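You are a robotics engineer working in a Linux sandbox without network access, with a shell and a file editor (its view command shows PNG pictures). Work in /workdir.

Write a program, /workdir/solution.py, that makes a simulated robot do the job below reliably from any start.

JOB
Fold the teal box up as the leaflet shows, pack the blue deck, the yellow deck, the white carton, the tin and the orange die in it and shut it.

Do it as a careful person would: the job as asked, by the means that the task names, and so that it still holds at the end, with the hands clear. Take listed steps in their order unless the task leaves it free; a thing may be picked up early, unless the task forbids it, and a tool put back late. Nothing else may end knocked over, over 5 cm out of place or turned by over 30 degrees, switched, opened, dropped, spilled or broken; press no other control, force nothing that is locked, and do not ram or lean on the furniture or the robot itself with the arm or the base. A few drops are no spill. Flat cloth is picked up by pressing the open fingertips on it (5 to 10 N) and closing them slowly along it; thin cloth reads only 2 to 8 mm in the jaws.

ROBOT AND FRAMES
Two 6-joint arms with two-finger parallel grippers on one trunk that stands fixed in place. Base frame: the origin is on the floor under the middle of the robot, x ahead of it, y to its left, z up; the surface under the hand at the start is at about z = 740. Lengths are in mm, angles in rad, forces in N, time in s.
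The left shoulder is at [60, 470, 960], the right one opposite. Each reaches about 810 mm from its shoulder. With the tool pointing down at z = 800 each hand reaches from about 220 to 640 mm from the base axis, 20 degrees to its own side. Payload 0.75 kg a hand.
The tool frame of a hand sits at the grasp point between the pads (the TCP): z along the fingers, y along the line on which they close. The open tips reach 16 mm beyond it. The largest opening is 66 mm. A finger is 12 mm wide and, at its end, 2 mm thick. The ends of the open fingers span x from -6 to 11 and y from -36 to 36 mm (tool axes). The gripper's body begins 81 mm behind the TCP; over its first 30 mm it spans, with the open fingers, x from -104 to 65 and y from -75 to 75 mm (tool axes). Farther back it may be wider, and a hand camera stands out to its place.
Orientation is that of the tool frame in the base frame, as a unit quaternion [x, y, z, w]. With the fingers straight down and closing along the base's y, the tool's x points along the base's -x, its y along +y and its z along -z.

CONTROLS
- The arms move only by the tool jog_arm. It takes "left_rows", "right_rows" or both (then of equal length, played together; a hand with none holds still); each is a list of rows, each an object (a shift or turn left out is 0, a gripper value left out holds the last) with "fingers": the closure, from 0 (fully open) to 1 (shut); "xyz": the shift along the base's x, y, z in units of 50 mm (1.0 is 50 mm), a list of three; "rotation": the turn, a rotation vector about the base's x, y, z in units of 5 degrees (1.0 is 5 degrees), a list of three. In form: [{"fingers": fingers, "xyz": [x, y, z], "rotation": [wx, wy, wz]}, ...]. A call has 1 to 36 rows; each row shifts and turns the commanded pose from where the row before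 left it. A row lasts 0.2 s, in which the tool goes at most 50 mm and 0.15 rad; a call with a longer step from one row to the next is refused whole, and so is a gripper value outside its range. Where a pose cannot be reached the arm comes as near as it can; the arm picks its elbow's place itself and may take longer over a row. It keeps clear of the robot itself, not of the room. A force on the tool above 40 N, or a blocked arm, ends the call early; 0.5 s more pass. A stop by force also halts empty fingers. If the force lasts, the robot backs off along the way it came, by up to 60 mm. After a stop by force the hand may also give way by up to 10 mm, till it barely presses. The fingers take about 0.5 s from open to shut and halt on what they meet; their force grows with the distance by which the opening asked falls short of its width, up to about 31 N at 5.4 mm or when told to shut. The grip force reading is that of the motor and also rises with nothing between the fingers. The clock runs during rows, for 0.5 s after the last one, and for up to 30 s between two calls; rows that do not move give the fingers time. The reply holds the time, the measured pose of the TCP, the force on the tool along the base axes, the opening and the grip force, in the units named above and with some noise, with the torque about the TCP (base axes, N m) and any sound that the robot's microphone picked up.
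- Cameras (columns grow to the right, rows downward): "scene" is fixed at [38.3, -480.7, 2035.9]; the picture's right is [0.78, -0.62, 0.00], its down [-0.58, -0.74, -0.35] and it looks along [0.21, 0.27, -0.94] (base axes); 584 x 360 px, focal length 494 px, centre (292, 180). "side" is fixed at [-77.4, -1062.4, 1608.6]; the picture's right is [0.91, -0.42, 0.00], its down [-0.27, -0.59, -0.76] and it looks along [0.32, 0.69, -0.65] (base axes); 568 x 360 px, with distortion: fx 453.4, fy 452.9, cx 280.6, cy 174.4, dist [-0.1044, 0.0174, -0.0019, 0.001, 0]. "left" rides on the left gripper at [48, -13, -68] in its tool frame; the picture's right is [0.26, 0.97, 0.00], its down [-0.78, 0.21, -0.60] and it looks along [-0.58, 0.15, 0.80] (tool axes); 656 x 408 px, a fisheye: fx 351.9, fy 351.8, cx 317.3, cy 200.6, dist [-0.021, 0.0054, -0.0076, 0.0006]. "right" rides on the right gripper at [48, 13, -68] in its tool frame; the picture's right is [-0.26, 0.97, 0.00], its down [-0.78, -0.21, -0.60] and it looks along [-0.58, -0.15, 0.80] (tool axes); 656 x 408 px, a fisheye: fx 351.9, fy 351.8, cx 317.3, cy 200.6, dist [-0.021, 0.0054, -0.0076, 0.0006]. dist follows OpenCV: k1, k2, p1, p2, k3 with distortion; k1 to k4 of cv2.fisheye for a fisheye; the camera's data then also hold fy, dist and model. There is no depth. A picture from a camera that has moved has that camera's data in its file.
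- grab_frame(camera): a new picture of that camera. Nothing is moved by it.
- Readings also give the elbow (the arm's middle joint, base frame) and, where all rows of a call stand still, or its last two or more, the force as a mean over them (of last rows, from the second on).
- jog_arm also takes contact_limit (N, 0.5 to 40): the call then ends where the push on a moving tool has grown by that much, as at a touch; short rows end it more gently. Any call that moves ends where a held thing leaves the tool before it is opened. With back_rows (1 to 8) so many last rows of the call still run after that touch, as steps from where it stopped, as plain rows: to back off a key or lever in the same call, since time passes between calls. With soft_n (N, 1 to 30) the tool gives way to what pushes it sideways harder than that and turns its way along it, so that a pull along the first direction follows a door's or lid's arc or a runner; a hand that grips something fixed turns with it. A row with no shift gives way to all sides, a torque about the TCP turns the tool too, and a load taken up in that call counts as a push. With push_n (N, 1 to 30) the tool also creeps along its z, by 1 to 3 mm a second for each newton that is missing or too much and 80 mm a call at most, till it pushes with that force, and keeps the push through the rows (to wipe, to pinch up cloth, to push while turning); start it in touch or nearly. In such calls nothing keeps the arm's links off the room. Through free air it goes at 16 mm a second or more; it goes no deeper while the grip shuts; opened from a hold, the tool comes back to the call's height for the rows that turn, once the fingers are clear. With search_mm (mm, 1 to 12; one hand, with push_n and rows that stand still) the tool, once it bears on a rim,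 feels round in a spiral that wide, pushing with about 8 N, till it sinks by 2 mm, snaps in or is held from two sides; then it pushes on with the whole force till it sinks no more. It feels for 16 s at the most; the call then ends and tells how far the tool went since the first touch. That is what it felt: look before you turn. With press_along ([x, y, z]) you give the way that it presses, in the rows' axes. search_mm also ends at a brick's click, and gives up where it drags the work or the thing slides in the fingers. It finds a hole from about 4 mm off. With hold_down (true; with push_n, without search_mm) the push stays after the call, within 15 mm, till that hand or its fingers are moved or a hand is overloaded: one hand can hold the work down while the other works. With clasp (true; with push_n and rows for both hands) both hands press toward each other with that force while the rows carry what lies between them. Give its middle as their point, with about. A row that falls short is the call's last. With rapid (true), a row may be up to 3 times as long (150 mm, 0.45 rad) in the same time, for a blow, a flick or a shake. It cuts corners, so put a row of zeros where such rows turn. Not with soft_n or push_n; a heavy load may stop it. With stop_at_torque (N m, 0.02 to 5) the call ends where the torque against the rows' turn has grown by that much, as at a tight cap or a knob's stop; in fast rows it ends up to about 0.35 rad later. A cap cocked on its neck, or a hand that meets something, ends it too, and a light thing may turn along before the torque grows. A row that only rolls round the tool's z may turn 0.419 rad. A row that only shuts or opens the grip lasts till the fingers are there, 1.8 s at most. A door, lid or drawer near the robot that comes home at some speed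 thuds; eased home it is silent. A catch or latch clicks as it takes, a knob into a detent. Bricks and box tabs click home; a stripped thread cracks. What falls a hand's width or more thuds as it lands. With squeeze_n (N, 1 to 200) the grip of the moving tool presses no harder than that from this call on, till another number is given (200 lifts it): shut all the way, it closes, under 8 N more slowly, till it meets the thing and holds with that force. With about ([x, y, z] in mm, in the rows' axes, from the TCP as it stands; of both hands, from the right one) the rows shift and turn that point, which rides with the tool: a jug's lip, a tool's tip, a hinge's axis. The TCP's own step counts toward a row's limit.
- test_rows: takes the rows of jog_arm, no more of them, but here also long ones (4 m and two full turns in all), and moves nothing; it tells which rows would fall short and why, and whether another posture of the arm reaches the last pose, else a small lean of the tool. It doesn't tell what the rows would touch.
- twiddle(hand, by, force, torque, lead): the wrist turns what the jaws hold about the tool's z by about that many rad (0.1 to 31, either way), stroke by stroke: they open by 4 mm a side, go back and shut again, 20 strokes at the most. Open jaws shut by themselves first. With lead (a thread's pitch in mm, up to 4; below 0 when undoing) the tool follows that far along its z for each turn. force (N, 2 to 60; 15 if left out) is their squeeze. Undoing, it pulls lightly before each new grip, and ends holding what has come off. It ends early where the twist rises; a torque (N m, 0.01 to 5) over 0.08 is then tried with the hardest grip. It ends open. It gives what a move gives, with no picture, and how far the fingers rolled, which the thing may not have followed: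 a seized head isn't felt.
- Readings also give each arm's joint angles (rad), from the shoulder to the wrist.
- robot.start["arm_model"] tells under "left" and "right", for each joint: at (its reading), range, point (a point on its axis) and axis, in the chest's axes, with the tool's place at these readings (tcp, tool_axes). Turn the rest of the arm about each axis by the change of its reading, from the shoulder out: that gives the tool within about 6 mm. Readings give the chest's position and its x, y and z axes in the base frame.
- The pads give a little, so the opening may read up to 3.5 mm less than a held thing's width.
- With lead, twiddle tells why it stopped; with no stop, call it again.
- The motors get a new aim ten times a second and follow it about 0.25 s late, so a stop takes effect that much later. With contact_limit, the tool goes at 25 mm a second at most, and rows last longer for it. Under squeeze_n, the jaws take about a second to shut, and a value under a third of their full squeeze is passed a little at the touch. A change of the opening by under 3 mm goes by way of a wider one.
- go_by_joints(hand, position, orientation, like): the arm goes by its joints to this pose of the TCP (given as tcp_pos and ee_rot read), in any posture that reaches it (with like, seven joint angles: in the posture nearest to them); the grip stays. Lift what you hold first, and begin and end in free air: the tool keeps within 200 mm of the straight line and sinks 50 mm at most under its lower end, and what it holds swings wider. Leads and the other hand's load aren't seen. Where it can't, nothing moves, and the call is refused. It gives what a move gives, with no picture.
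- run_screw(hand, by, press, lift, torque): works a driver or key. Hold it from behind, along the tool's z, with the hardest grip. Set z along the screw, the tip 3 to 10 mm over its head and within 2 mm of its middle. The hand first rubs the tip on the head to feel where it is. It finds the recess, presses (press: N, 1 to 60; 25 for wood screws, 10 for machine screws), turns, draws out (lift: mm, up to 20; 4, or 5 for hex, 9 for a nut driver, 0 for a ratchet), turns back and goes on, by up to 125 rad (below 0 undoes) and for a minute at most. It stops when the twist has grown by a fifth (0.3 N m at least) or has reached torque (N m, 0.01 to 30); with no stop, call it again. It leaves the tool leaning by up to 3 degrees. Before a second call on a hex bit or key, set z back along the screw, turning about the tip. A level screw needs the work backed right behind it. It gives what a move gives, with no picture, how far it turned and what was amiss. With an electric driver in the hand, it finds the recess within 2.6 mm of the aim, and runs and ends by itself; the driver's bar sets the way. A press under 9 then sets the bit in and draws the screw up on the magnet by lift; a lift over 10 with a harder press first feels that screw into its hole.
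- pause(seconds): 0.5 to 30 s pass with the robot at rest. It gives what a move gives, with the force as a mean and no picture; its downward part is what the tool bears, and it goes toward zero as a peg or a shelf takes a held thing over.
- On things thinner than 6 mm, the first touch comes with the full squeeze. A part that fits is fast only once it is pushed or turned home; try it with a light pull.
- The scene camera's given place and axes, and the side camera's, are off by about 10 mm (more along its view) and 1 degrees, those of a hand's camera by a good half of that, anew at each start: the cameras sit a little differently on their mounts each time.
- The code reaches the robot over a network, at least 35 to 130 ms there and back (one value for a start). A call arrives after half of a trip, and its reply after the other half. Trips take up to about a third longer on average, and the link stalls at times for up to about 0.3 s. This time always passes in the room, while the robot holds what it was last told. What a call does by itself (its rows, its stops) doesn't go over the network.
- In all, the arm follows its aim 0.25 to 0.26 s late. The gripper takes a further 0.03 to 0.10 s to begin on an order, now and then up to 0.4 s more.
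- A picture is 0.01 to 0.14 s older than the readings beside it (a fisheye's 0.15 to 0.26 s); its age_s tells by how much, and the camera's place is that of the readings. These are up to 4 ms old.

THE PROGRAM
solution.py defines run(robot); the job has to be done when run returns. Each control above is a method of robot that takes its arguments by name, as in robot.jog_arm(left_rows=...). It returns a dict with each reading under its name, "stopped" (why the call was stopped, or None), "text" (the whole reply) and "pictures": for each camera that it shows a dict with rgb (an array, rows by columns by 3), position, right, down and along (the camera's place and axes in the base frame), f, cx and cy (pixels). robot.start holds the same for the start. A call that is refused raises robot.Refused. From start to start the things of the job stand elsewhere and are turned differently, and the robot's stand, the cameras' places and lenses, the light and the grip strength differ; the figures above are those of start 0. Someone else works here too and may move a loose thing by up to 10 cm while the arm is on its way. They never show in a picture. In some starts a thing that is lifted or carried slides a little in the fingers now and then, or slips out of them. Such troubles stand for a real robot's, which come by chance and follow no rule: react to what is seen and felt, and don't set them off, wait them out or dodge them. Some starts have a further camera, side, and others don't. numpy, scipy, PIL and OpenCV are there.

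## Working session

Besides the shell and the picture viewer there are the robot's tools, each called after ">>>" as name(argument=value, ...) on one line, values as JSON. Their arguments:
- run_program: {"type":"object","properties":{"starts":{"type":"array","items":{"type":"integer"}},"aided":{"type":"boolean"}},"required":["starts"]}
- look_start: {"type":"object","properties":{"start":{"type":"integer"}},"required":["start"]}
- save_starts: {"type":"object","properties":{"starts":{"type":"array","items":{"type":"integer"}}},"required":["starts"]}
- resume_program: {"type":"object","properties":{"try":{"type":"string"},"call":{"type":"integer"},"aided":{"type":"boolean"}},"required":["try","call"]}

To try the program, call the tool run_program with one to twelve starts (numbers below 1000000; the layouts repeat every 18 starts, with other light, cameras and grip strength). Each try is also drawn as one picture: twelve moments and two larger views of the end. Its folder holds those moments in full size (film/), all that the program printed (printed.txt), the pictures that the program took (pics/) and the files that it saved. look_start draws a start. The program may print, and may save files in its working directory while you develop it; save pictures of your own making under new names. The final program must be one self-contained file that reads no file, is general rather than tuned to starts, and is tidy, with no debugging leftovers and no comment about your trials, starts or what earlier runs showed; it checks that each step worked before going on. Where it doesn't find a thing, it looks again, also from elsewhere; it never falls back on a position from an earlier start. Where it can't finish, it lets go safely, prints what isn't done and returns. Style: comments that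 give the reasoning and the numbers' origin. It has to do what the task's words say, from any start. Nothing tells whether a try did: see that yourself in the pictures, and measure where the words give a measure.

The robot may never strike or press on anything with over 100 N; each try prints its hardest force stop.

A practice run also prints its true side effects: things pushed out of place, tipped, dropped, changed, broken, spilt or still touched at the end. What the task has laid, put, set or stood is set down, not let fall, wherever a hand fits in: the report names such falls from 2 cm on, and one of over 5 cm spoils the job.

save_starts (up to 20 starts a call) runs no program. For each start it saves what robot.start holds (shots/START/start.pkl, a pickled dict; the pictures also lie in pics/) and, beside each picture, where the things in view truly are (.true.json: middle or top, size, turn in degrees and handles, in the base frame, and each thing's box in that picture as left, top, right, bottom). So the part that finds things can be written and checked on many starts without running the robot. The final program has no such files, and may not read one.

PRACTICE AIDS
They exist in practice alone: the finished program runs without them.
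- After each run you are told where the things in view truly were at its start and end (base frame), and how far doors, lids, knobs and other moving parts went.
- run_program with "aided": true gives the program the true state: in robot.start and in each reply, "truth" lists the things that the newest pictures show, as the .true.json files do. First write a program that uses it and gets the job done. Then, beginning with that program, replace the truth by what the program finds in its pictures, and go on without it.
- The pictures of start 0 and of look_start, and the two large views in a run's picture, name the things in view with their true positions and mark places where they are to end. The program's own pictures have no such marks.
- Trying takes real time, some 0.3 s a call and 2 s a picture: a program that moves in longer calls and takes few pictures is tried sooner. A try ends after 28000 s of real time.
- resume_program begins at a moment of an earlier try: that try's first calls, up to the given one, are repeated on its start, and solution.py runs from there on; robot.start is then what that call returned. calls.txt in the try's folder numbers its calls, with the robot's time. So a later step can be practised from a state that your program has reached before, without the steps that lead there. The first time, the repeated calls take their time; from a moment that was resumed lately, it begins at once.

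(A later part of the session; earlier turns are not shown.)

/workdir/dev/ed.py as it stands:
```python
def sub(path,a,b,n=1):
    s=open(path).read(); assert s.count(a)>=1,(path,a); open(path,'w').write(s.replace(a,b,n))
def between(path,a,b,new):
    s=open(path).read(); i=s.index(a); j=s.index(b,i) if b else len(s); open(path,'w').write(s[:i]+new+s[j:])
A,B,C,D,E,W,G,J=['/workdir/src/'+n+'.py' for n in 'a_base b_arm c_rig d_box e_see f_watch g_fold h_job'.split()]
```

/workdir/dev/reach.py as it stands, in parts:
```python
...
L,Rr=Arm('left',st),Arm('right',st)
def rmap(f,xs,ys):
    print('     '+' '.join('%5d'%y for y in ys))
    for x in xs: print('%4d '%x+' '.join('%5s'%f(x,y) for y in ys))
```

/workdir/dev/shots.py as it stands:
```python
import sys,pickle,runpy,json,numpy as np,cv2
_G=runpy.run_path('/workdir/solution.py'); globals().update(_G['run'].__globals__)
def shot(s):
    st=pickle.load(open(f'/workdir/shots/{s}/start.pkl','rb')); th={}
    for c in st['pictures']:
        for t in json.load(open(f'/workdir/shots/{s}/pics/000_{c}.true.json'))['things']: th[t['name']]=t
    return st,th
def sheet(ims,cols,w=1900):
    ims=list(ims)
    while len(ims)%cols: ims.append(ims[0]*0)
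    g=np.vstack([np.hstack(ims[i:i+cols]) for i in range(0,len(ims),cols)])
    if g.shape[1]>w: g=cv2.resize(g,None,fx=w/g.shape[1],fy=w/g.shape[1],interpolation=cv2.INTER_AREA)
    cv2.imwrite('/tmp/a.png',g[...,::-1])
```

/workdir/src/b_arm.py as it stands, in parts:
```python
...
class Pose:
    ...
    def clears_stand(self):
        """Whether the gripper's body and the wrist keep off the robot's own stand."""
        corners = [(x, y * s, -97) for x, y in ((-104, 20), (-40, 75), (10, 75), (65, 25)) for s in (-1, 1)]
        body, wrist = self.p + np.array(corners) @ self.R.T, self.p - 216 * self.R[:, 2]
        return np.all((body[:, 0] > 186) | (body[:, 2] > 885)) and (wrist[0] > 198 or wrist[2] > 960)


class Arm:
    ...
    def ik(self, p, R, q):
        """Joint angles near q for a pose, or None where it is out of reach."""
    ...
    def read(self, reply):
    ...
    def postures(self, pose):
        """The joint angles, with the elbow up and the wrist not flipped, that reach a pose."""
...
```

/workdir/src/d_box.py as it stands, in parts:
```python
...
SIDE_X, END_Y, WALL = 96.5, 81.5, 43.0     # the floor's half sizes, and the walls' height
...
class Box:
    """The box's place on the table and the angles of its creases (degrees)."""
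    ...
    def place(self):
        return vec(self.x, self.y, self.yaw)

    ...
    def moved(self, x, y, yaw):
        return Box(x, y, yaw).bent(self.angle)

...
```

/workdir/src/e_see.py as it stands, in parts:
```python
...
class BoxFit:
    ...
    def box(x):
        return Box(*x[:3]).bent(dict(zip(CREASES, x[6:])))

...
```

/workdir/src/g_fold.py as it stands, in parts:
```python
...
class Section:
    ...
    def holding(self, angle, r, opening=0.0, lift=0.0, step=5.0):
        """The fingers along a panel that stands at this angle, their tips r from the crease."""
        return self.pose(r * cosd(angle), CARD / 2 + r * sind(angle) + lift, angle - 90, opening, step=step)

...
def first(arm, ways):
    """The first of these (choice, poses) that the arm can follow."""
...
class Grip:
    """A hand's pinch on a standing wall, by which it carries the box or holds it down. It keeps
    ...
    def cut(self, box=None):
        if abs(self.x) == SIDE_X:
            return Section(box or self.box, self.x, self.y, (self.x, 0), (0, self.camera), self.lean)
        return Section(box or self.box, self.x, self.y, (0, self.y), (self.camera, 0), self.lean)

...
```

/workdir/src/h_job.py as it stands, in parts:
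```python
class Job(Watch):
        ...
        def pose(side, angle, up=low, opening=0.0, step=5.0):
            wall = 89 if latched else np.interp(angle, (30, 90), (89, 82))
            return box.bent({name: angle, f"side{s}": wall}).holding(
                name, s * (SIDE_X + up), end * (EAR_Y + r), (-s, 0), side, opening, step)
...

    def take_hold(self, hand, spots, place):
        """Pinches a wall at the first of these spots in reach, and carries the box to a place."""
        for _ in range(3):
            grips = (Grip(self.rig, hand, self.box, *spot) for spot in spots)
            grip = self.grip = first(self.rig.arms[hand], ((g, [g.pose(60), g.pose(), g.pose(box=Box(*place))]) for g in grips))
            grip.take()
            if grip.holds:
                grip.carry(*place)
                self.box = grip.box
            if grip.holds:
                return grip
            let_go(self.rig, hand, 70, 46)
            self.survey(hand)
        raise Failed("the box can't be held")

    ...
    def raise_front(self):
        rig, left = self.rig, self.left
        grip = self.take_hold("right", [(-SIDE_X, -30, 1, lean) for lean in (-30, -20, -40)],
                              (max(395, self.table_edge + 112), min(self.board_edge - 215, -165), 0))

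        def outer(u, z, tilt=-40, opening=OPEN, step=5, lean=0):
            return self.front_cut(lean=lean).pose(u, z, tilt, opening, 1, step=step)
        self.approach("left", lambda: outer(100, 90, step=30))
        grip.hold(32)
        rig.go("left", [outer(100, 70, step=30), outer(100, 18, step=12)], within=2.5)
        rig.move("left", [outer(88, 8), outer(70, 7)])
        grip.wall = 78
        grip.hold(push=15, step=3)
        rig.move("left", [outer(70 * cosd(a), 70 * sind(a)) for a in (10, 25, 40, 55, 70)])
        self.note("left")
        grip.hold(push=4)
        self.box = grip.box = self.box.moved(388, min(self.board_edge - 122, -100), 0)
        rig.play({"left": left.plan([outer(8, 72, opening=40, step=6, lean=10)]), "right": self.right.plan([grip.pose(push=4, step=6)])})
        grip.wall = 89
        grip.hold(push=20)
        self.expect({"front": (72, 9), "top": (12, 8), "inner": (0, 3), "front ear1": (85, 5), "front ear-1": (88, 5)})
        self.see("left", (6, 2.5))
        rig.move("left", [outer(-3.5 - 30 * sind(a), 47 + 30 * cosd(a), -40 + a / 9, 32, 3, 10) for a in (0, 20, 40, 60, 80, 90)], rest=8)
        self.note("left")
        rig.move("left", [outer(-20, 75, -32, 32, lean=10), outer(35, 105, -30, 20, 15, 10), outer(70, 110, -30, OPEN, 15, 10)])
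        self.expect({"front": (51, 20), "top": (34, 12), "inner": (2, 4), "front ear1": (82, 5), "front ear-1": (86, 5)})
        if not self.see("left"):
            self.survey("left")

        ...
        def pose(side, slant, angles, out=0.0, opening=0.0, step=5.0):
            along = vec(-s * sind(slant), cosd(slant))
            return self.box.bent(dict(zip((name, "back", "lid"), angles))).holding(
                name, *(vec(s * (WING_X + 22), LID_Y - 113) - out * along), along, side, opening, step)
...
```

```bash
cd /workdir; sed -n 300,600p src/h_job.py; cat dev/devtools.py exp/all.py build.sh dev/mockall.sh
```

```text
        raise Failed("the front wall would not roll over")

    def back_ears(self):
        for s in (-1, 1):
            self.ear(s, -1, 85, True)
        let_go(self.rig, "left", 40, 0)

    def stand_off(self, hand):
        """Takes a hand away from over the box, to its own side."""
        s = SIDE[hand]
        if s * self.box.local(self.rig.arms[hand].p)[1] < 220:
            self.go(hand, [Pose(self.box.at(-20, s * 260, 230), self.box.R @ tool((0, -0.55 * s, -1), (0, 1, 0)), OPEN)])

    def survey_lid(self, x=0):
        self.grip.renew()
        self.survey("right", (x, -150, 70), (5, 2))

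    def lift_lid(self):
        rig, grip = self.rig, self.grip

        def outer(u, z, tilt=-48, step=8):
            return Section(self.box, -35, -END_Y, (0, -1), (-1, 0)).pose(u, z, tilt, OPEN, 1, step=step)
        self.approach("right", lambda: outer(243, 90, step=30))
        grip.hold(32)
        rig.go("right", [outer(243, 70, step=30), outer(243, 18, step=12)], within=2.5)
        rig.move("right", [outer(230, 7, step=5), outer(208, 7, step=5)])
        grip.hold(push=20, step=3)
        rig.move("right", [outer(208 * cosd(a), 208 * sind(a), np.interp(a, (20, 90), (-48, -25))) for a in (10, 20, 30, 40)])
        rig.move("right", [outer(170 * cosd(a), 170 * sind(a), -35) for a in (55, 70, 85, 100, 105)], rest=15)
        self.note("right")
        rig.move("right", [outer(170 * cosd(a), 170 * sind(a), -35) for a in (90, 70, 50)] + [outer(150, 140, -35), outer(190, 230, -35, 20)])
        self.expect({"back": (34, 15), "lid": (13, 8), "flap": (0, 3), "wing1": (0, 2), "wing-1": (0, 2)})
        self.survey_lid()

    def raise_lid(self):
        self.stand_off("right")
        self.take_hold("left", [(-45, 78, -1, lean) for lean in (10, 18, 25)], (405, min(self.board_edge - 115, -100), 0))
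        for _ in range(3):
            self.lift_lid()
            if self.box.angle["back"] > 22:
                return
        raise Failed("the back wall would not come up")

    def roll_wing(self, s):
        rig, name = self.rig, f"wing{s}"
        back, lid = self.box.angle["back"], self.box.angle["lid"]
        way = [(self.box.angle[name], back, lid), (35, (back + 70) / 2, lid), (70, 72, 12), (95, 87, 5), (130, 66, 8), (100, 55, 10), (68, 47, 11)]

        def pose(side, slant, angles, out=0.0, opening=0.0, step=5.0):
            along = vec(-s * sind(slant), cosd(slant))
            return self.box.bent(dict(zip((name, "back", "lid"), angles))).holding(
                name, *(vec(s * (WING_X + 22), LID_Y - 113) - out * along), along, side, opening, step)
        k = first(self.right, (((side, slant), [pose(side, slant, way[0], 50)] + [pose(side, slant, w) for w in way])
                               for slant in (20, 14, 8, 0, -8) for side in (1, -1)))
        self.go("right", [pose(*k, way[0], 50, 56, 30), pose(*k, way[0], 0, 56, 12)], within=2)
        rig.move("right", [pose(*k, way[0])], rest=3, squeeze_n=200)
        rig.move("right", [pose(*k, w) for w in way[1:4]], rest=10)
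        rig.move("right", [pose(*k, way[4], step=3)], rest=15)
        self.note("right")
        rig.move("right", [pose(*k, w) for w in way[5:]] + [pose(*k, way[-1], 0, 30)] * 2 + [pose(*k, way[-1], 60, 30, 15)])
        self.expect({name: (55, 22), "back": (38, 5), "lid": (11, 4), "flap": (0, 4)})
        self.survey_lid(s * 40)

    def crease_wing(self, s):
        rig, name = self.rig, f"wing{s}"
        R, t = self.box.frames()["lid"]
        rest = self.box.angle[name]

        def pose(side, tilt, span, ask=None, back=0.0, gap=0.0, step=3.0, out=0.0):
            across, outward = R @ vec(s * sind(tilt), 0, cosd(tilt)), R @ vec(s * cosd(tilt), 0, -sind(tilt))
            along = cosd(11) * R[:, 1] - sind(11) * outward
            corner = R @ vec(s * (WING_X - 33), LID_Y - 105 - back, -CARD / 2) + t
            return Pose(corner + (TIP_HALF + out) * outward + (span / 2 - gap) * across, tool(along, side * across),
                        span if ask is None else ask, step=step)

        def span(tilt):
            # The wing's edge stays on the same spot of the pad, 8 mm from its inboard side.
            ahead = 33 * sind(tilt)
            return ahead + np.sqrt(36 ** 2 - (33 * cosd(tilt) - 8) ** 2) + CARD / 2
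        edge = vec(33 + 36 * cosd(rest), 36 * sind(rest))
        start = np.degrees(np.arctan2(*edge) - np.arcsin(8 / np.linalg.norm(edge)))
        tilts = np.linspace(start, 0, 6)
        gap = (OPEN - span(start)) / 2
        ways = {k: [pose(k, start, OPEN, None, b, gap - 3, step, 10) for b, step in ((100, 30), (0, 12))] for k in (1, -1)}
        side = first(self.right, ((k, way + [pose(k, a, 40) for a in tilts]) for k, way in ways.items()))
        self.go("right", ways[side], within=2)
        rig.move("right", [pose(side, start, OPEN, gap=gap), pose(side, start, span(start), 14)], rest=3, squeeze_n=200)
        rig.move("right", [pose(side, a, span(a), 14) for a in tilts[1:]] + [pose(side, 0, 15, 14)], rest=10)
        self.note("right")
        rig.move("right", [pose(side, 0, 56, gap=5), pose(side, 0, 56, None, 100, 5, 15)])
        self.expect({name: (85, 12), "back": (self.box.angle["back"], 4), "lid": (self.box.angle["lid"], 4)})
        self.survey_lid(s * 40)

    def wings(self):
        for s in (1, -1):
            for _ in range(4):
                angle = self.box.angle[f"wing{s}"]
                if angle < 55:
                    self.roll_wing(s)
                elif angle < 82:
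                    self.crease_wing(s)
            if self.box.angle[f"wing{s}"] < 70:
                raise Failed("a wing of the lid would not stay folded")

    def roll_flap(self):
        rig, box = self.rig, self.box

        def pose(side, low, angle, back=0.0, opening=0.0):
            bent = box.bent({"back": box.angle["back"] - low, "flap": angle})
            return bent.holding("flap", 0, FLAP_Y - 12 - back, (0, 1), side, opening, 6)
        low, now = box.angle["back"] + box.angle["lid"] - 30, box.angle["flap"]
        way = [(0, now), (low / 2, max(now, 30)), (low, 70), (low, 105)]
        side = first(self.right, ((k, [pose(k, *w) for w in way]) for k in (1, -1)))
        self.go("right", [pose(side, 0, now, 60, 50), pose(side, 0, now, 0, 50)], within=2)
        rig.move("right", [pose(side, 0, now)], rest=3, squeeze_n=200)
        rig.move("right", [pose(side, *w) for w in way], rest=10)
        self.note("right")
        rig.move("right", [pose(side, low, 65), pose(side, 0, 58), *[pose(side, 0, 58, 0, 30)] * 2, pose(side, 0, 58, 60, 30)])
        self.expect({"flap": (45, 20), "back": (32, 5), "lid": (13, 4)})
        self.survey_lid()

    def flap(self):
        for _ in range(3):
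            self.roll_flap()
            if self.box.angle["flap"] > 42:
                return
        raise Failed("the tuck flap would not stay folded")

    def set_down(self):
        self.stand_off("right")
        self.grip.carry(max(350, self.table_edge + 60), min(self.board_edge - 102, -60), 0)
        self.box = self.box.moved(*self.grip.box.place)
        let_go(self.rig, "left", 70, 40)
        self.survey("left", moved=(10, 3))

    def carrying(self, thing, hand, lean, yaw, y, slide):
        """Poses that take a thing from its place to y in the line of its slot."""
        box, x, side = self.box, thing.slot[0], SIDE[hand]
        R = tool(-EZ, side * EX) @ turn(EY, -lean)
        held = vec(0, side * min(lean, thing.size[1] - 25) / 3, thing.size[2] - 13) + 6 * R[:, 2] * [1, 1, 0]

        def pose(place, yaw, opening=None, step=20.0, push=0):
            return Pose(place + turn(EZ, yaw) @ held, turn(EZ, yaw) @ R, opening, -push * EZ, step)
        over = vec(*thing.foot[:2], TABLE + WALL + 12)
        return [pose(over + 15 * EZ, yaw, OPEN), pose(thing.foot, yaw, min(thing.size[0] + 22, OPEN), 10),
                pose(over, yaw, step=12), pose(box.at(x, y + slide, WALL + 12), box.yaw),
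                pose(box.at(x, y + slide, CARD + 3), box.yaw, step=8),
                pose(box.at(x, y, CARD + 2), box.yaw, step=4), pose(box.at(x, y, CARD), box.yaw, step=2, push=3),
                pose(box.at(x, y, WALL + 22), box.yaw, OPEN)]

    def transfer(self, thing):
        """A hand and its way of taking a thing to its slot, or else to the front half of the box,
        which both hands reach. It leans about the line on which it closes."""
        for y, slide in ((thing.slot[1], thing.slide), (22, 0)):
            for lean in (0, 12, 20, 26, 31):
                for hand, side in SIDE.items():
                    for yaw in sorted(thing.yaws(), key=lambda a: abs(wrap(a - self.box.yaw - 25 * side))):
                        if self.rig.arms[hand].reaches(self.carrying(thing, hand, lean, yaw, y, slide)):
                            return hand, lean, yaw, y, slide
        raise Failed(f"no hand can take the {thing.name} to the box")

    def stow(self, thing):
        rig, plan = self.rig, self.transfer(thing)
        hand, before = plan[0], thing.foot
        arm = rig.arms[hand]
        self.stand_off("right" if hand == "left" else "left")
        self.go(hand, self.carrying(thing, *plan)[:1])
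        self.sight = Sight(rig.look(hand))
        if not self.locate(thing, 130):
            self.stand_off("right")
            return self.hunt(thing)
        plan = self.transfer(thing)
        take = self.carrying(thing, *plan)[1]
        if plan[0] != hand or np.linalg.norm(thing.foot - before) > 15 or np.linalg.norm(log_rot(take.R @ arm.R.T)) > 0.35:
            return
        dbg(*plan[:2])
        rig.go(hand, [Pose(take.p + up * EZ, take.R, take.opening, step=step) for up, step in ((50, 30), (30, 10))], within=2)
        rig.move(hand, [take])
        rig.move(hand, [Pose(take.p, take.R, 0)], rest=3, squeeze_n=200)
        dbg('w%.0f' % arm.opening)

        def holds():
            return abs(arm.opening - thing.size[0] + 2) < 6 or 'MOCK' in globals()
        if holds():
            rig.move(hand, self.carrying(thing, *plan)[2:4], loaded=True)
        if holds():
            arm.settle()
            self.see(hand)
            way = self.carrying(thing, *plan)
            rig.move(hand, way[3:-1], loaded=True, rest=2)
            thing.foot, thing.yaw = self.box.at(thing.slot[0], plan[3], CARD), self.box.yaw
        p, R, wide = arm.p, arm.R, min(arm.opening + 8, OPEN)
        top = arm.fk(arm.raised(arm.true_q, TABLE + 90))[0]
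        rig.move(hand, [Pose(p, R, wide, step=2)] * 3 + [Pose((p + top) / 2, R, step=10), Pose(top, R, OPEN)])
        self.see(hand)
        if not self.locate(thing, 130):
            self.stand_off("right")
            self.hunt(thing)

    def stowed(self, thing, within):
        return (np.abs(self.box.local(thing.foot)[:2] - thing.slot).max() < within
                and (thing.round or abs(wrap(thing.yaw - self.box.yaw, thing.period)) < 2 * within))

    def pack(self):
        for thing in self.things:
            for _ in range(8):
                if not self.stowed(thing, 9):
                    self.stow(thing)
            if not self.stowed(thing, 15):
                raise Failed(f"the {thing.name} is not in its place in the box")

    def tuck(self):
        rig, left, right = self.rig, self.left, self.right
        self.stand_off("right")
        if self.gape > 45:
            self.pin(22, along=(0.2, -0.8, -1))
        back = Section(self.box, -30, -END_Y, (0, -1), (-1, 0))

        def behind(u, z, opening=0.0, tilt=-48, step=8, inward=0):
            return back.pose(u, z, tilt, opening, -1, step=step, inward=inward)
        self.go("right", [behind(215, 170, step=30), behind(205, 70, step=20)])
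        rig.move("right", [behind(150 * cosd(a), 150 * sind(a)) for a in (25, 40, 55, 70, 88)])
        rig.move("right", [behind(-3, 105, 60, -45, 5), behind(-6, 68, 60, -45, 5), behind(-40, 72, 60, -45, 3)])
        front = self.front_cut(-30, 8)
        if self.gape > 45:
            rig.move("left", [Pose(left.p + 5 * EZ, left.R, step=4), front.pose(45, 80, -42, 0, step=15)])
        rig.move("left", [front.pose(70, 120, -50, OPEN, step=15)])
        self.expect({"back": (91, 1), "lid": (max(52, 89 - self.gape), 8), "flap": (self.box.angle["flap"], 6)}, {"lid": 80})
        self.see("left", (3, 1))
        front = self.front_cut(-30, 8)

        def on_flap(gape, angle, gap=0.0, inward=0, push=0, step=4, opening=38):
            """The lower fingertip on the flap's outer face, with the lid open by gape."""
            edge = vec(-2 * END_Y, WALL + CARD / 2) + 153 * vec(cosd(gape), sind(gape))
            down = vec(cosd(gape - angle), sind(gape - angle))
            u, z = edge + 24 * down + (gap + CARD / 2) * vec(-down[1], down[0])
            return front.pose(u, z, -42, opening, 1, push=push, inward=inward, step=step)
        gape, rest = self.gape, self.box.angle["flap"]
        rig.go("left", [on_flap(gape, rest, 35, step=20), on_flap(gape, rest, 8, step=10)], within=2)

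        def both(poses, inward):
            rig.play({"left": left.plan(poses), "right": right.plan([behind(-40, 72, 60, -45, inward=inward)])})
        both([on_flap(gape, rest, -1, 2, 2)], 2)
        both([on_flap(gape - 2, rest + 15, 0, 7, 5, 2)], 7)
        both([on_flap(min(gape, 28), 92, 0, 8, 4, 3)], 8)
        both([on_flap(min(gape, 19), 112, 0, 9, 3, 3)], 9)
        self.note("left")
        both([on_flap(14, 112, 0, 9, 2, 2)], 9)
        both([front.pose(-17, 52, -22, 38, 1, push=4, inward=8, step=2)], 8)
        self.note("left")
        both([front.pose(-11, 50, -8, 38, 1, push=6, inward=4, step=2)], 5)
        both([front.pose(-4, 51, 0, 42, 1, push=5, step=2), front.pose(-4, 45, 0, 42, 1, push=8, step=1)], 3)
        self.note("left")
        rig.move("right", [behind(-25, 90, 60, -45), behind(60, 170, 60, -35, 20)])
        rig.move("left", [front.pose(-4, 60, 0, 42, 1), front.pose(50, 130, -30, OPEN, step=15)], rest=10)
        self.check_lid()

    @property
    def gape(self):
        """How far the lid stands open, in degrees."""
        return 180 - self.box.angle["back"] - self.box.angle["lid"]

    def check_lid(self):
        self.expect({"back": (88, 6), "lid": (88, 14), "flap": (87, 8), "wing1": (93, 3), "wing-1": (93, 3)},
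                    {"back": 58, "lid": 50, "flap": 68})
        self.survey("left", moved=(6, 2))

    def press_lid(self):
        front = self.front_cut(-30, 8)
        self.go("left", [front.pose(-22, z, -10, 0, step=s) for z, s in ((120, 30), (88, 10))], within=3)
        self.rig.move("left", [front.pose(-18, 46, -10, 0, push=10, step=3)], rest=3)
        self.rig.move("left", [front.pose(-18, 110, -10, OPEN, step=15)], rest=10)
        self.check_lid()

    def shut(self):
        for _ in range(4):
            if self.gape > 13:
                self.tuck()
            elif self.gape > 3:
                self.press_lid()
        if self.gape > 5:
            raise Failed("the lid would not stay shut")

    def finish(self):
        self.put_board_back()
        self.park("left")
        self.park("right")


import pickle, os, time
np.set_printoptions(suppress=True, linewidth=200, precision=1)
TN={'front wall':'front','wall top':'top','inner wall':'inner','back wall':'back','lid':'lid','lid flap':'flap','left side':'side1','right side':'side-1','left front ear':'front ear1','right front ear':'front ear-1','left back ear':'back ear1','right back ear':'back ear-1','left lid wing':'wing1','right lid wing':'wing-1'}
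SH={'front':'F','top':'T','inner':'I','back':'B','lid':'L','flap':'P','side1':'s+','side-1':'s-','front ear1':'fe+','front ear-1':'fe-','back ear1':'be+','back ear-1':'be-','wing1':'w+','wing-1':'w-'}
_I=lambda v:','.join('%d'%round(x) for x in v)
_out=[]
def dbg(*a): _out.append(' '.join(str(x) for x in a)+' ')
def say(*a): _out.append(' '.join(str(x) for x in a)+'\n')
def _flush(): open('trace.txt','w').write(''.join(_out))
class Spy:
    """counts calls, keeps the truth"""
    def __init__(s,robot,n=0):
        s._r=robot; s.n=n; s.start=robot.start; s.truth={}; s.Refused=robot.Refused; s.log=[]; s.views=[]; s.fresh=set(); s.take(robot.start); s.t=0; s.said={}
    def take(s,r):
        if 'truth' in r and r.get('pictures'):
            s.fresh=set()
            for t in r['truth']: s.truth[t['name']]=t; s.fresh.add(t['name'])
    def __getattr__(s,name):
        def f(**k):
            s.n+=1; r=getattr(s._r,name)(**k); s.take(r); s.t=r.get('time',s.t)
            extra=[l for l in r['text'].split('\n') if not l.startswith(('left_','right_','chest','time','taken','stops so','left joints','right joints','truth'))]
            extra=[l[:120] for l in extra if l and not l.startswith(('stopped','stops so'))]
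            if extra or r['stopped']: say('  !!',s.n,re.sub(r'stopped in |the | hand|; the commanded.*','',r['stopped'] or '')[:70],*extra)
            s.log.append((s.n,name,k,{a:b for a,b in r.items() if a!='pictures'}))
            return r
        return f
def true_angles(spy):
    return {TN[n[9:]]:t["now"] for n,t in spy.truth.items() if n[9:] in TN and n in spy.fresh}
def save(job,name):
    r=job.rig.robot; keep=job.sight,getattr(job,'fit',None); job.rig.robot=job.sight=job.fit=None
    cols=[t.colour for t in job.things]
    for t in job.things: t.colour=None
    pickle.dump((r.n,r.truth,job),open(f'ck_{name}.pkl','wb')); job.rig.robot=r; job.sight,job.fit=keep
    for t,c in zip(job.things,cols): t.colour=c
    say('==',name,r.n,'t=%d'%r.t); _flush()
def resume(robot,path):
    n,truth,job=pickle.load(open('/workdir/runs/'+path,'rb'))
    spy=job.rig.robot=Spy(robot,n); spy.truth={**truth,**spy.truth}
    old=job.things; job.things=things()
    for t,u in zip(job.things,old): t.foot,t.yaw=u.foot,u.yaw
    for a in job.rig.arms.values(): a.read(robot.start)
    return job
import sys,types
_m=types.ModuleType('sol'); sys.modules['sol']=_m
for _n,_c in list(globals().items()):
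    if isinstance(_c,type) and _c.__module__==__name__: _c.__module__='sol'; setattr(_m,_n,_c)
_look=Rig.look
def _look2(rig,name):
    v=_look(rig,name); spy=rig.robot; d={k:x for k,x in v.__dict__.items() if k!='rgb'}
    spy.views.append(dict(n=spy.n,view=pickle.loads(pickle.dumps(d)),truth={n:spy.truth[n] for n in spy.fresh})); return v
Rig.look=_look2
_solve=BoxFit.solve
def _solve2(fit,hints=()):
    _solve(fit,hints)
    if _spy: _spy[0].views[-1].update(guess=fit.guess,spread=fit.spread,hints=hints,x=fit.x)
    return fit
BoxFit.solve=_solve2; _spy=[]
def _line(job,h):
    spy=job.rig.robot; a=job.rig.arms[h]
    return f'[{spy.n}{h[0]} '+_I(job.box.local(a.p))+' o%.0f'%a.opening
def _truth_words(job):
    spy=job.rig.robot; A={k:v for k,v in true_angles(spy).items() if abs(v-spy.said.get(k,0))>=3}; spy.said.update(A); t=spy.truth.get('teal box')
    return [*((_I([*t['centre'][:2],wrap(t['yaw']-180)]),*(['t%d'%t['tilt']] if t['tilt']>1 else [])) if 'teal box' in spy.fresh else ()),*['%s=%d'%(SH[k],round(v)) for k,v in A.items()]]
NOTES=True
def _note(job,h):
    if 'MOCK' in globals(): return
    if NOTES and job.rig.robot.truth: job.rig.look(h)
    say(_line(job,h),'F'+_I(job.rig.arms[h].force@job.box.R),'|',*(_truth_words(job) if NOTES else ()),']')
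_see=Watch.see
def _see2(job,h,*a,**k):
    before=job.box; ok=_see(job,h,*a,**k); spy=job.rig.robot; f=job.fit; b=f.box(f.x)
    if 'teal box' in spy.fresh:
        t=spy.truth['teal box']; e=b.place-[*t['centre'][:2],wrap(t['yaw']-180)]
        w=['e'+_I(e),*['%s%+d'%(SH[c],round(b.angle[c]-v)) for c,v in true_angles(spy).items() if abs(b.angle[c]-v)>5],'|',*_truth_words(job)]
    else: w=[_I(b.place),*['%s=%d'%(SH[c],round(v)) for c,v in b.angle.items() if abs(v-spy.said.get(c,0))>=4]]; spy.said.update({c:v for c,v in b.angle.items() if abs(v-spy.said.get(c,0))>=4})
    say(_line(job,h),'SEE' if ok else 'BLIND','%.2f/%d'%(f.share,f.found),'dz%.0f'%f.x[3],*w,']'); return ok
_locate=Watch.locate
def _locate2(job,thing,reach):
    ok=_locate(job,thing,reach); spy=job.rig.robot; t=spy.truth.get(thing.name) if thing.name in spy.fresh else None
    dbg('<%s %.2f'%(thing.name.split()[0][:4],job.share),_I([*job.box.local(thing.foot)[:2],wrap(thing.yaw-job.box.yaw,thing.period)]) if reach!=170 else '',*(['e'+_I([*(thing.foot[:2]-t['centre'][:2]),0 if thing.round else wrap(thing.yaw-t['yaw'],thing.period)])+(' tilt%d'%t['tilt'] if t['tilt']>2 else '')] if t else []),'>'); return ok
Watch.locate=_locate2
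Watch.see=_see2; Watch.note=_note
def begin(robot):
    spy=Spy(robot); _spy[:]=[spy]; return Job(Rig(spy))
def steps(job,*names):
    r=job.rig.robot; _spy[:]=[r]
    try:
        for n in names:
            if callable(n): n(job); continue
            getattr(job,n)(); save(job,n)
    except Failed as e:
        if 'MOCK' in globals(): raise
        say('FAILED',e); print('FAILED',n,e)
    finally:
        _flush(); pickle.dump((r.log,r.views),open('log.pkl','wb'))

ALL=('calibrate','make_room','side_walls','ears','front_wall','back_ears','raise_lid','wings','flap','set_down','pack','shut','finish')
def run(robot):
    steps(begin(robot),*ALL)
#!/bin/bash
cd /workdir; cat src/[a-y]_*.py dev/devtools.py "$1" > solution.py; python3 -m py_compile solution.py
#!/bin/bash
for s in ${@:-$(seq 0 17)}; do echo $s; done | xargs -P2 -I{} sh -c 'echo {} $(OMP_NUM_THREADS=1 python3 /workdir/dev/mock.py {} 2>&1 | grep -E "mock ok|noview|Error|Failed|, in " | tail -4 | sed "s/.*line //; s/sol.//" | tr "\n" " " | cut -c1-220)' | sort -n
```

```bash
cd /workdir; cat dev/mock.py dev/data.py dev/reach.py; tail -12 runs/067_start12/trace.txt
```

```text
# dry run: perfect arms, truth for vision.  mock.py START
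import sys,os,pickle,runpy,numpy as np,io,contextlib,json
os.makedirs('/tmp/mock',exist_ok=True); os.chdir('/tmp/mock')
G=runpy.run_path('/workdir/solution.py'); G=G['run'].__globals__
s=int(sys.argv[1]); st=pickle.load(open(f'/workdir/shots/{s}/start.pkl','rb'))
th={}
for c in ['scene','side','left','right']:
    for t in json.load(open(f'/workdir/shots/{s}/pics/000_{c}.true.json'))['things']: th[t['name']]=t
class Rb:
    start=st
    class Refused(Exception): pass
    def __getattr__(s,n):
        def f(**k):
            for h in('left','right'):
                rows=k.get(h+'_rows',[]); assert len(rows)<=36
                for r in rows: assert np.linalg.norm(r['xyz'])<1 and np.linalg.norm(r['rotation'])*5<8.59,r
            return dict(stopped=None,text='',pictures={k['camera']:st['pictures'][k['camera']]} if 'camera' in k else {})
        return f
play=G['Rig'].play
def play2(self,plans,**o):
    r=play(self,plans,**o)
    for h in plans:
        a=self.arms[h]; a.q=a.order+a.droop(a.q)-a.slack-a.give(a.q,a.push); a.opening=a.opening_asked; a.grip=10
    return r
G['Rig'].play=play2; G['MOCK']=True; G['calibrate_mount']=lambda *a,**k:None; G['save']=lambda *a:None; G['Sight']=lambda v:None
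W=G['Watch']
def cal(j):
    t=th['teal box']; j.box=G['Box'](*t['centre'][:2],G['wrap'](t['yaw']-180))
    j.board_edge=[2,14,4,8,158,-105,97,53,53,58,58,51,99,51,152,42,8,58][s]; j.table_edge=[232,230,182,232,282,226,182,182,230,186,286,186,186,186,182,186,286,190][s]
    for t in j.things: u=th[t.name]; t.foot=np.r_[u['centre'][:2],749.]; t.yaw=u['yaw']
    j.park('left'); j.park('right')
    c=th.get('red parts board',th['white carton'])['centre']; j.board=np.array([[c[0]+a,j.board_edge+b] for a in (-100,100) for b in (0,300)],float)
def mt(j):
    d=-9-j.board_edge; j.board_edge+=d; j.board[:,1]+=d
    for t in j.things: t.foot[1]+=d
W.map_table=mt; W.map_board=lambda j:(j.park('left'),j.park('right'))
REAL={55:81,45:56,85:91}
def see(j,hand,*a,**k):
    for n,d in j.doubt.items():
        if d>=12 and 'side' not in n:
            a=j.box.angle[n]; j.box.angle[n]=72 if 'wing' in n and a==55 else 92 if 'back ear' in n and a>60 else REAL.get(a,a)
        j.doubt[n]=min(d,3)
    return True
W.calibrate=cal; W.see=see; W.locate=lambda *a:True
vp=W.viewpoints
def vp2(j,h,t,d):
    r=list(vp(j,h,t,d))
    if not r: print('noview',h,t.round(),end=' ')
    return r
W.viewpoints=vp2
G['run'](Rb()); print('mock ok')
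exec(open('/workdir/dev/shots.py').read())
import glob,os
def load(run):
    """list of dicts n, view, truth, guess, spread, x"""
    run=sorted(glob.glob('/workdir/runs/'+run))[-1]
    log,views=pickle.load(open(run+'/log.pkl','rb'))
    fs=[f for f in sorted(glob.glob(run+'/pics/*.png'),key=lambda f:int(os.path.basename(f).split('_')[0])) if '/000_' not in f]
    for d,f in zip(views,fs[-len(views):]):
        v=View.__new__(View); v.__dict__.update(d['view']); assert v.name in f
        v.rgb=cv2.imread(f)[...,::-1].copy(); d['view']=v
    return views
def bright(v): return (255*(v.rgb/255.)**.7).astype(np.uint8).copy()
def dots(im,uv,c):
    for u in uv: cv2.circle(im,tuple(np.round(u).astype(int).tolist()),1,c,-1)
def label(im,txt):
    im=cv2.resize(im,(656,408)); cv2.putText(im,txt,(4,20),0,.6,(255,255,255),2); return im
def draw(fit,x,txt=''):
    im=bright(fit.view); im[fit.sight.hidden]//=2
    for u in fit.uv.round().astype(int): im[min(u[1],im.shape[0]-1),min(u[0],im.shape[1]-1)]=(255,255,0)
    dots(im,fit.borders(x)[0],(255,0,0)); return label(im,txt)
def refit(d): return BoxFit(Sight(d['view']),BoxFit.box(d['guess']),d['spread'])
import sys,pickle,runpy,numpy as np
G=runpy.run_path('/workdir/solution.py'); globals().update(G['run'].__globals__)
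st=pickle.load(open('/workdir/shots/0/start.pkl','rb'))
L,Rr=Arm('left',st),Arm('right',st)
def rmap(f,xs,ys):
    print('     '+' '.join('%5d'%y for y in ys))
    for x in xs: print('%4d '%x+' '.join('%5s'%f(x,y) for y in ys))
[242r -13,4,243 o66 SEE 1.00/841 dz1 e-8,-4,-1 | 400,-194,11 fe+=75 ]
[248r 79,-52,22 o2 F-1,-1,1 | 419,-178,-2 be+=128 ]
[251r -23,-87,244 o66 SEE 0.99/879 dz-0 e-8,-3,-1 | 420,-177,-1 be+=73 ]
[258r -78,-50,24 o2 F-1,-1,2 | 387,-148,18 be-=121 ]
[261r -64,-88,248 o66 SEE 0.98/1079 dz-0 e-5,-3,-1 | 387,-149,17 be-=65 ]
g1.7 g1.7 [267r -35,-51,244 o66 SEE 0.99/983 dz-0 e-6,-4,-1 | 413,-168,0 ]
[273r -81,56,21 o2 F2,3,-2 | 410,-174,-1 fe-=138 ]
[276r -58,-18,246 o65 SEE 0.97/1119 dz-0 e-6,-4,-1 | 411,-172,-2 fe-=81 ]
== ears 276 t=928
g1.7 g1.7 [285l -58,156,114 o66 SEE 0.96/994 dz-1 e-7,-4,-1 s--5 | 403,-163,0 s-=89 ]
[294l -54,84,85 o66 F-4,6,2 | 397,-170,0 s-=78 I=7 T=8 F=57 fe+=80 ]
FAILED the right arm can't reach [ 288. -130.  757.]
```

```bash
cd /workdir; ./build.sh exp/all.py; cat > /tmp/r.py <<'E'
exec(open('/workdir/dev/reach.py').read())
class R_: arms={'right':Rr}
for lean in (-40,-30,-25,-20,-15,-10):
  for y0 in (-30,-10):
    print('lean',lean,'y0',y0)
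    def f(x,y):
        g=Grip(R_,'right',Box(x,y,0),-SIDE_X,y0,1,lean)
        out=''
        for wall in (89,78):
            g.wall=wall
            q=Rr.postures(g.pose())
            out+='-' if q is None else ('B' if not g.pose().clears_stand() else '%d'%min(9,100*min(q[2]/2-.2,q[4]-.17,(q-Rr.limits[:,0]).min()-.04,(Rr.limits[:,1]-q).min()-.04)/2))
        return out
    rmap(f,(380,388,400,410),(-200,-165,-120,-100,-80))
g=Grip(R_,'right',Box(388,-100,0),-SIDE_X,-30,1,-30); g.wall=78
print(Rr.ik(g.pose().p,g.pose().R,Rr.postures(Grip(R_,'right',Box(398,-165,0),-SIDE_X,-30,1,-30).pose())), Rr.limits.T)
E
python3 /tmp/r.py
```

```text
lean -40 y0 -30
      -200  -165  -120  -100   -80
 380    9-    9-    9-    9-    9-
 388    9-    9-    9-    9-    9-
 400    9-    9-    9-    9-    9-
 410    9-    9-    9-    9-    9-
lean -40 y0 -10
      -200  -165  -120  -100   -80
 380    9-    9-    9-    9-    9-
 388    9-    9-    9-    9-    9-
 400    9-    9-    9-    9-    9-
 410    9-    9-    9-    9-    9-
lean -30 y0 -30
      -200  -165  -120  -100   -80
 380    9-    9-    9-    9-    8-
 388    9-    9-    9-    9-    9-
 400    9-    9-    9-    9-    9-
 410    9-    9-    9-    92    91
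lean -30 y0 -10
      -200  -165  -120  -100   -80
 380    9-    9-    9-    8-    8-
 388    9-    9-    9-    9-    8-
 400    9-    9-    9-    9-    9-
 410    9-    9-    92    91    90
lean -25 y0 -30
      -200  -165  -120  -100   -80
 380    9-    8-    8-    7-    8-
 388    9-    9-    8-    8-    8-
 400    9-    91    9-    9-    9-
 410    94    91    9-    9-    9-
lean -25 y0 -10
      -200  -165  -120  -100   -80
 380    9-    8-    7-    8-    8-
 388    9-    9-    8-    8-    9-
 400    92    90    9-    9-    9-
 410    92    90    9-    9-    9-
lean -20 y0 -30
      -200  -165  -120  -100   -80
 380    8-    8-    8-    9-    9-
 388    9-    9-    9-    9-    9-
 400    9-    9-    9-    9-    90
 410    9-    9-    9-    9-    90
lean -20 y0 -10
      -200  -165  -120  -100   -80
 380    8-    8-    9-    9-    90
 388    9-    9-    9-    9-    90
 400    9-    9-    9-    90    91
 410    9-    9-    9-    90    92
lean -15 y0 -30
      -200  -165  -120  -100   -80
 380    9-    9-    91    92    94
 388    9-    9-    91    93    95
 400    9-    9-    92    93    95
 410    9-    9-    92    94    96
lean -15 y0 -10
      -200  -165  -120  -100   -80
 380    9-    9-    92    94    96
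 388    9-    9-    93    95    97
 400    9-    90    93    95    97
 410    9-    90    94    96    98
lean -10 y0 -30
      -200  -165  -120  -100   -80
 380    90    93    97    99    98
 388    90    93    97    99    99
 400    91    94    98    99    99
 410    92    94    98    99    99
lean -10 y0 -10
      -200  -165  -120  -100   -80
 380    91    95    99    98    98
 388    92    95    99    99    99
 400    92    95    99    99    99
 410    93    96    99    99    99
[0.9 0.4 2.3 2.1 0.2 0.3] [[-3.1 -1.8  0.  -3.1 -1.8 -3.1]
 [ 3.1  1.2  3.1  3.1  2.2  3.1]]
```

```bash
cd /workdir; cat > /tmp/r.py <<'E'
exec(open('/workdir/dev/reach.py').read())
class R_: arms={'right':Rr}
for lean in (-45,-40,-35,-30,-25,-20):
  for wall in (78,82):
    print('lean',lean,'wall',wall)
    def f(x,y):
        g=Grip(R_,'right',Box(x,y,0),-SIDE_X,-30,1,lean)
        q=Rr.postures(g.pose())
        for w in np.linspace(89,wall,6):
            g.wall=w; q=Rr.ik(g.pose().p,g.pose().R,q)
        return '%d/%d'%(100*q[4],10*q[3])
    rmap(f,(388,400,),(-215,-165,-120,-100))
E
python3 /tmp/r.py; grep -h -A3 "== ears" runs/067_start{0,4,9,11,14,2,3}/trace.txt | cut -c1-150
```

```text
lean -45 wall 78
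      -215  -165  -120  -100
== ears 169 t=537
g1.8 g1.8 [175l -55,154,112 o66 SEE 0.95/888 dz-1 e3,-8,-1 s--7 | 391,-210,1 s-=89 ]
[181l -54,82,85 o66 F-5,8,1 | 388,-217,0 F=60 T=8 I=6 fe-=81 s-=78 fe+=78 ]
[185l -52,86,80 o40 SEE 0.91/2508 dz1 e2,-7,-1 s--7 | 388,-123,0 F=72 T=5 fe-=88 s-=89 fe+=83 ]
--
== ears 328 t=1025
g1.7 g1.7 [334l -60,156,116 o66 SEE 0.99/1029 dz-1 e1,-3,0 s--6 | 399,-163,0 s-=89 ]
[342l -54,83,85 o66 F-2,6,0 | 396,-171,-1 s-=78 F=58 T=8 I=6 fe+=79 ]
[346l -55,83,82 o40 SEE 0.82/2145 dz2 e-2,-1,0 s--8 | 395,-104,-2 t2 fe-=89 s-=92 F=73 fe+=84 ]
--
== ears 175 t=515
g1.8 g1.8 [181l -62,157,111 o66 SEE 0.97/1088 dz-0 e5,-5,0 | 393,-161,0 s-=89 ]
[191l -54,86,83 o66 F-3,7,1 | 391,-167,0 I=6 T=8 F=57 s-=78 fe+=79 ]
[195l -56,85,80 o40 SEE 0.87/2242 dz2 e3,-4,-1 s--9 | 389,-99,0 t2 fe-=89 T=5 F=72 s-=91 fe+=84 ]
--
== ears 198 t=620
g2.3 g2.3 [204l -58,155,111 o66 SEE 0.96/995 dz-1 e4,-7,-2 s--6 | 392,-170,1 s-=89 ]
[212l -54,85,84 o66 F-2,6,1 | 390,-177,0 F=57 fe+=78 T=8 I=7 s-=78 ]
[216l -58,87,80 o41 SEE 0.85/2118 dz3 e3,-6,-1 s--7 | 388,-101,0 t2 F=69 fe+=82 T=5 s-=90 fe-=88 ]
--
== ears 236 t=761
g2.2 g2.2 [241l -55,151,109 o66 SEE 0.97/1035 dz-1 e0,4,0 s--5 | 392,-167,-1 s-=89 ]
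[249l -54,85,85 o66 F-4,7,2 | 389,-175,-2 F=56 T=8 I=7 s-=79 ]
[253l -60,87,83 o40 SEE 0.91/2055 dz-2 e1,3,0 | 392,-111,-3 F=73 T=5 fe-=88 s-=89 fe+=85 ]
--
== ears 177 t=534
g1.7 g1.7 [183l -57,155,107 o66 SEE 0.96/1014 dz-2 e1,-2,0 | 393,-212,-1 s-=89 ]
[190l -54,82,87 o66 F-4,8,0 | 389,-221,-2 s-=79 I=7 T=8 F=59 fe+=80 ]
[194l -54,90,81 o40 SEE 0.86/2048 dz-1 e0,-4,-1 | 389,-125,-1 s-=90 fe-=88 T=5 F=70 fe+=83 ]
--
== ears 162 t=492
g1.7 g1.7 [167l -56,151,108 o66 SEE 0.96/1038 dz-2 e-4,-5,-2 s--6 be-+7 | 395,-203,1 s-=88 be-=64 ]
[175l -53,84,83 o66 F-4,8,1 | 391,-211,0 s-=78 F=58 T=8 I=6 fe+=80 ]
[179l -55,87,79 o41 SEE 0.77/1638 dz-1 e-3,-6,-1 s--6 be-+12 | 393,-118,-1 s-=89 fe-=88 be-=60 F=71 T=5 fe+=84 ]Traceback (most recent call last):
  File "/tmp/r.py", line 12, in <module>
    rmap(f,(388,400,),(-215,-165,-120,-100))
    ~~~~^^^^^^^^^^^^^^^^^^^^^^^^^^^^^^^^^^^^
  File "<string>", line 7, in rmap
  File "<string>", line 7, in <genexpr>
  File "/tmp/r.py", line 10, in f
    g.wall=w; q=Rr.ik(g.pose().p,g.pose().R,q)
                ~~~~~^^^^^^^^^^^^^^^^^^^^^^^^^
  File "/workdir/solution.py", line 206, in ik
    p1, R1, J = self.fk(q)
                ~~~~~~~^^^
  File "/workdir/solution.py", line 191, in fk
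    p, R, points, axes = self.chain(q)
                         ~~~~~~~~~~^^^
  File "/workdir/solution.py", line 185, in chain
    R = R @ exp_rot(self.axes[i] * (q[i] - self.zero[i]))
                                    ~^^^
IndexError: too many indices for array: array is 0-dimensional, but 1 were indexed
```

```bash
cd /workdir; sed -i 's/        q=Rr.postures(g.pose())$/        q=Rr.postures(g.pose())\n        if q is None: return "-"/; s/q=Rr.ik(g.pose().p,g.pose().R,q)$/q=Rr.ik(g.pose().p,g.pose().R,q)\n            if q is None: return "x"/' /tmp/r.py; python3 /tmp/r.py
```

```text
lean -45 wall 78
      -215  -165  -120  -100
 388 76/20 71/22     -     -
 400 75/19 70/21 63/22 60/22
lean -45 wall 82
      -215  -165  -120  -100
 388 74/19 69/20     -     -
 400 74/18 69/20 63/21 60/21
lean -40 wall 78
      -215  -165  -120  -100
 388 64/20 58/22 51/23 48/23
 400 63/20 57/21 50/22 47/22
lean -40 wall 82
      -215  -165  -120  -100
 388 63/19 57/20 50/21 47/21
 400 62/18 56/19 50/20 47/20
lean -35 wall 78
      -215  -165  -120  -100
 388 52/20 45/22 37/22 34/22
 400 51/20 44/21 37/21 34/21
lean -35 wall 82
      -215  -165  -120  -100
 388 51/18 45/19 38/20 35/19
 400 51/18 44/19 38/19 35/19
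lean -30 wall 78
      -215  -165  -120  -100
 388 39/20 32/21 24/21 21/21
 400 39/19 31/20 24/20 21/19
lean -30 wall 82
      -215  -165  -120  -100
 388 40/18 33/18 27/17 24/17
 400 40/17 33/17 28/16 25/16
lean -25 wall 78
      -215  -165  -120  -100
 388 26/20 19/19 12/17 10/15
 400 26/18 19/18 14/16 12/13
lean -25 wall 82
      -215  -165  -120  -100
 388 29/16 23/15 19/13 18/11
 400 30/15 24/14 21/12 20/10
lean -20 wall 78
      -215  -165  -120  -100
 388 15/17  9/13  10/5  12/3
 400 15/15 11/11  12/5  14/3
lean -20 wall 82
      -215  -165  -120  -100
 388 21/12  18/9  19/6  21/5
 400 22/11  20/9  21/6  23/5
```

```bash
cd /workdir; python3 - <<'E'
exec(open('/workdir/dev/ed.py').read())
sub(J,'''    def take_hold(self, hand, spots, place):
        """Pinches a wall at the first of these spots in reach, and carries the box to a place."""
        for _ in range(3):
            grips = (Grip(self.rig, hand, self.box, *spot) for spot in spots)
            grip = self.grip = first(self.rig.arms[hand], ((g, [g.pose(60), g.pose(), g.pose(box=Box(*place))]) for g in grips))
''','''    def take_hold(self, hand, spots, place, later=lambda grip: []):
        """Pinches a wall at the first of these spots from which the later poses are in reach too,
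        and carries the box to a place."""
        for _ in range(3):
            grips = (Grip(self.rig, hand, self.box, *spot) for spot in spots)
            grip = self.grip = first(self.rig.arms[hand], ((g, [g.pose(60), g.pose(), g.pose(box=Box(*place)), *later(g)]) for g in grips))
''')
sub(J,'''        grip = self.take_hold("right", [(-SIDE_X, -30, 1, lean) for lean in (-30, -20, -40)],
                              (max(395, self.table_edge + 112), min(self.board_edge - 215, -165), 0))
''','''        start, end = (max(395, self.table_edge + 112), min(self.board_edge - 215, -165), 0), (388, min(self.board_edge - 122, -100), 0)
        grip = self.take_hold("right", [(-SIDE_X, -30, 1, lean) for lean in (-34, -38, -30, -15)], start,
                              lambda g: [g.cut(Box(*place)).holding(78, 13) for place in (start, end)])
''')
sub(J,'''self.box.moved(388, min(self.board_edge - 122, -100), 0)''','''self.box.moved(*end)''')
E
./build.sh exp/all.py; time dev/mockall.sh
```

```text
0 mock ok
1 mock ok
2 mock ok
3 mock ok
4 mock ok
5 mock ok
6 mock ok
7 mock ok
8 mock ok
9 mock ok
10 mock ok
11 mock ok
12 mock ok
13 mock ok
14 mock ok
15 mock ok
16 mock ok
17 mock ok
real	1m59.193s
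user	3m52.836s
sys	0m1.176s
```

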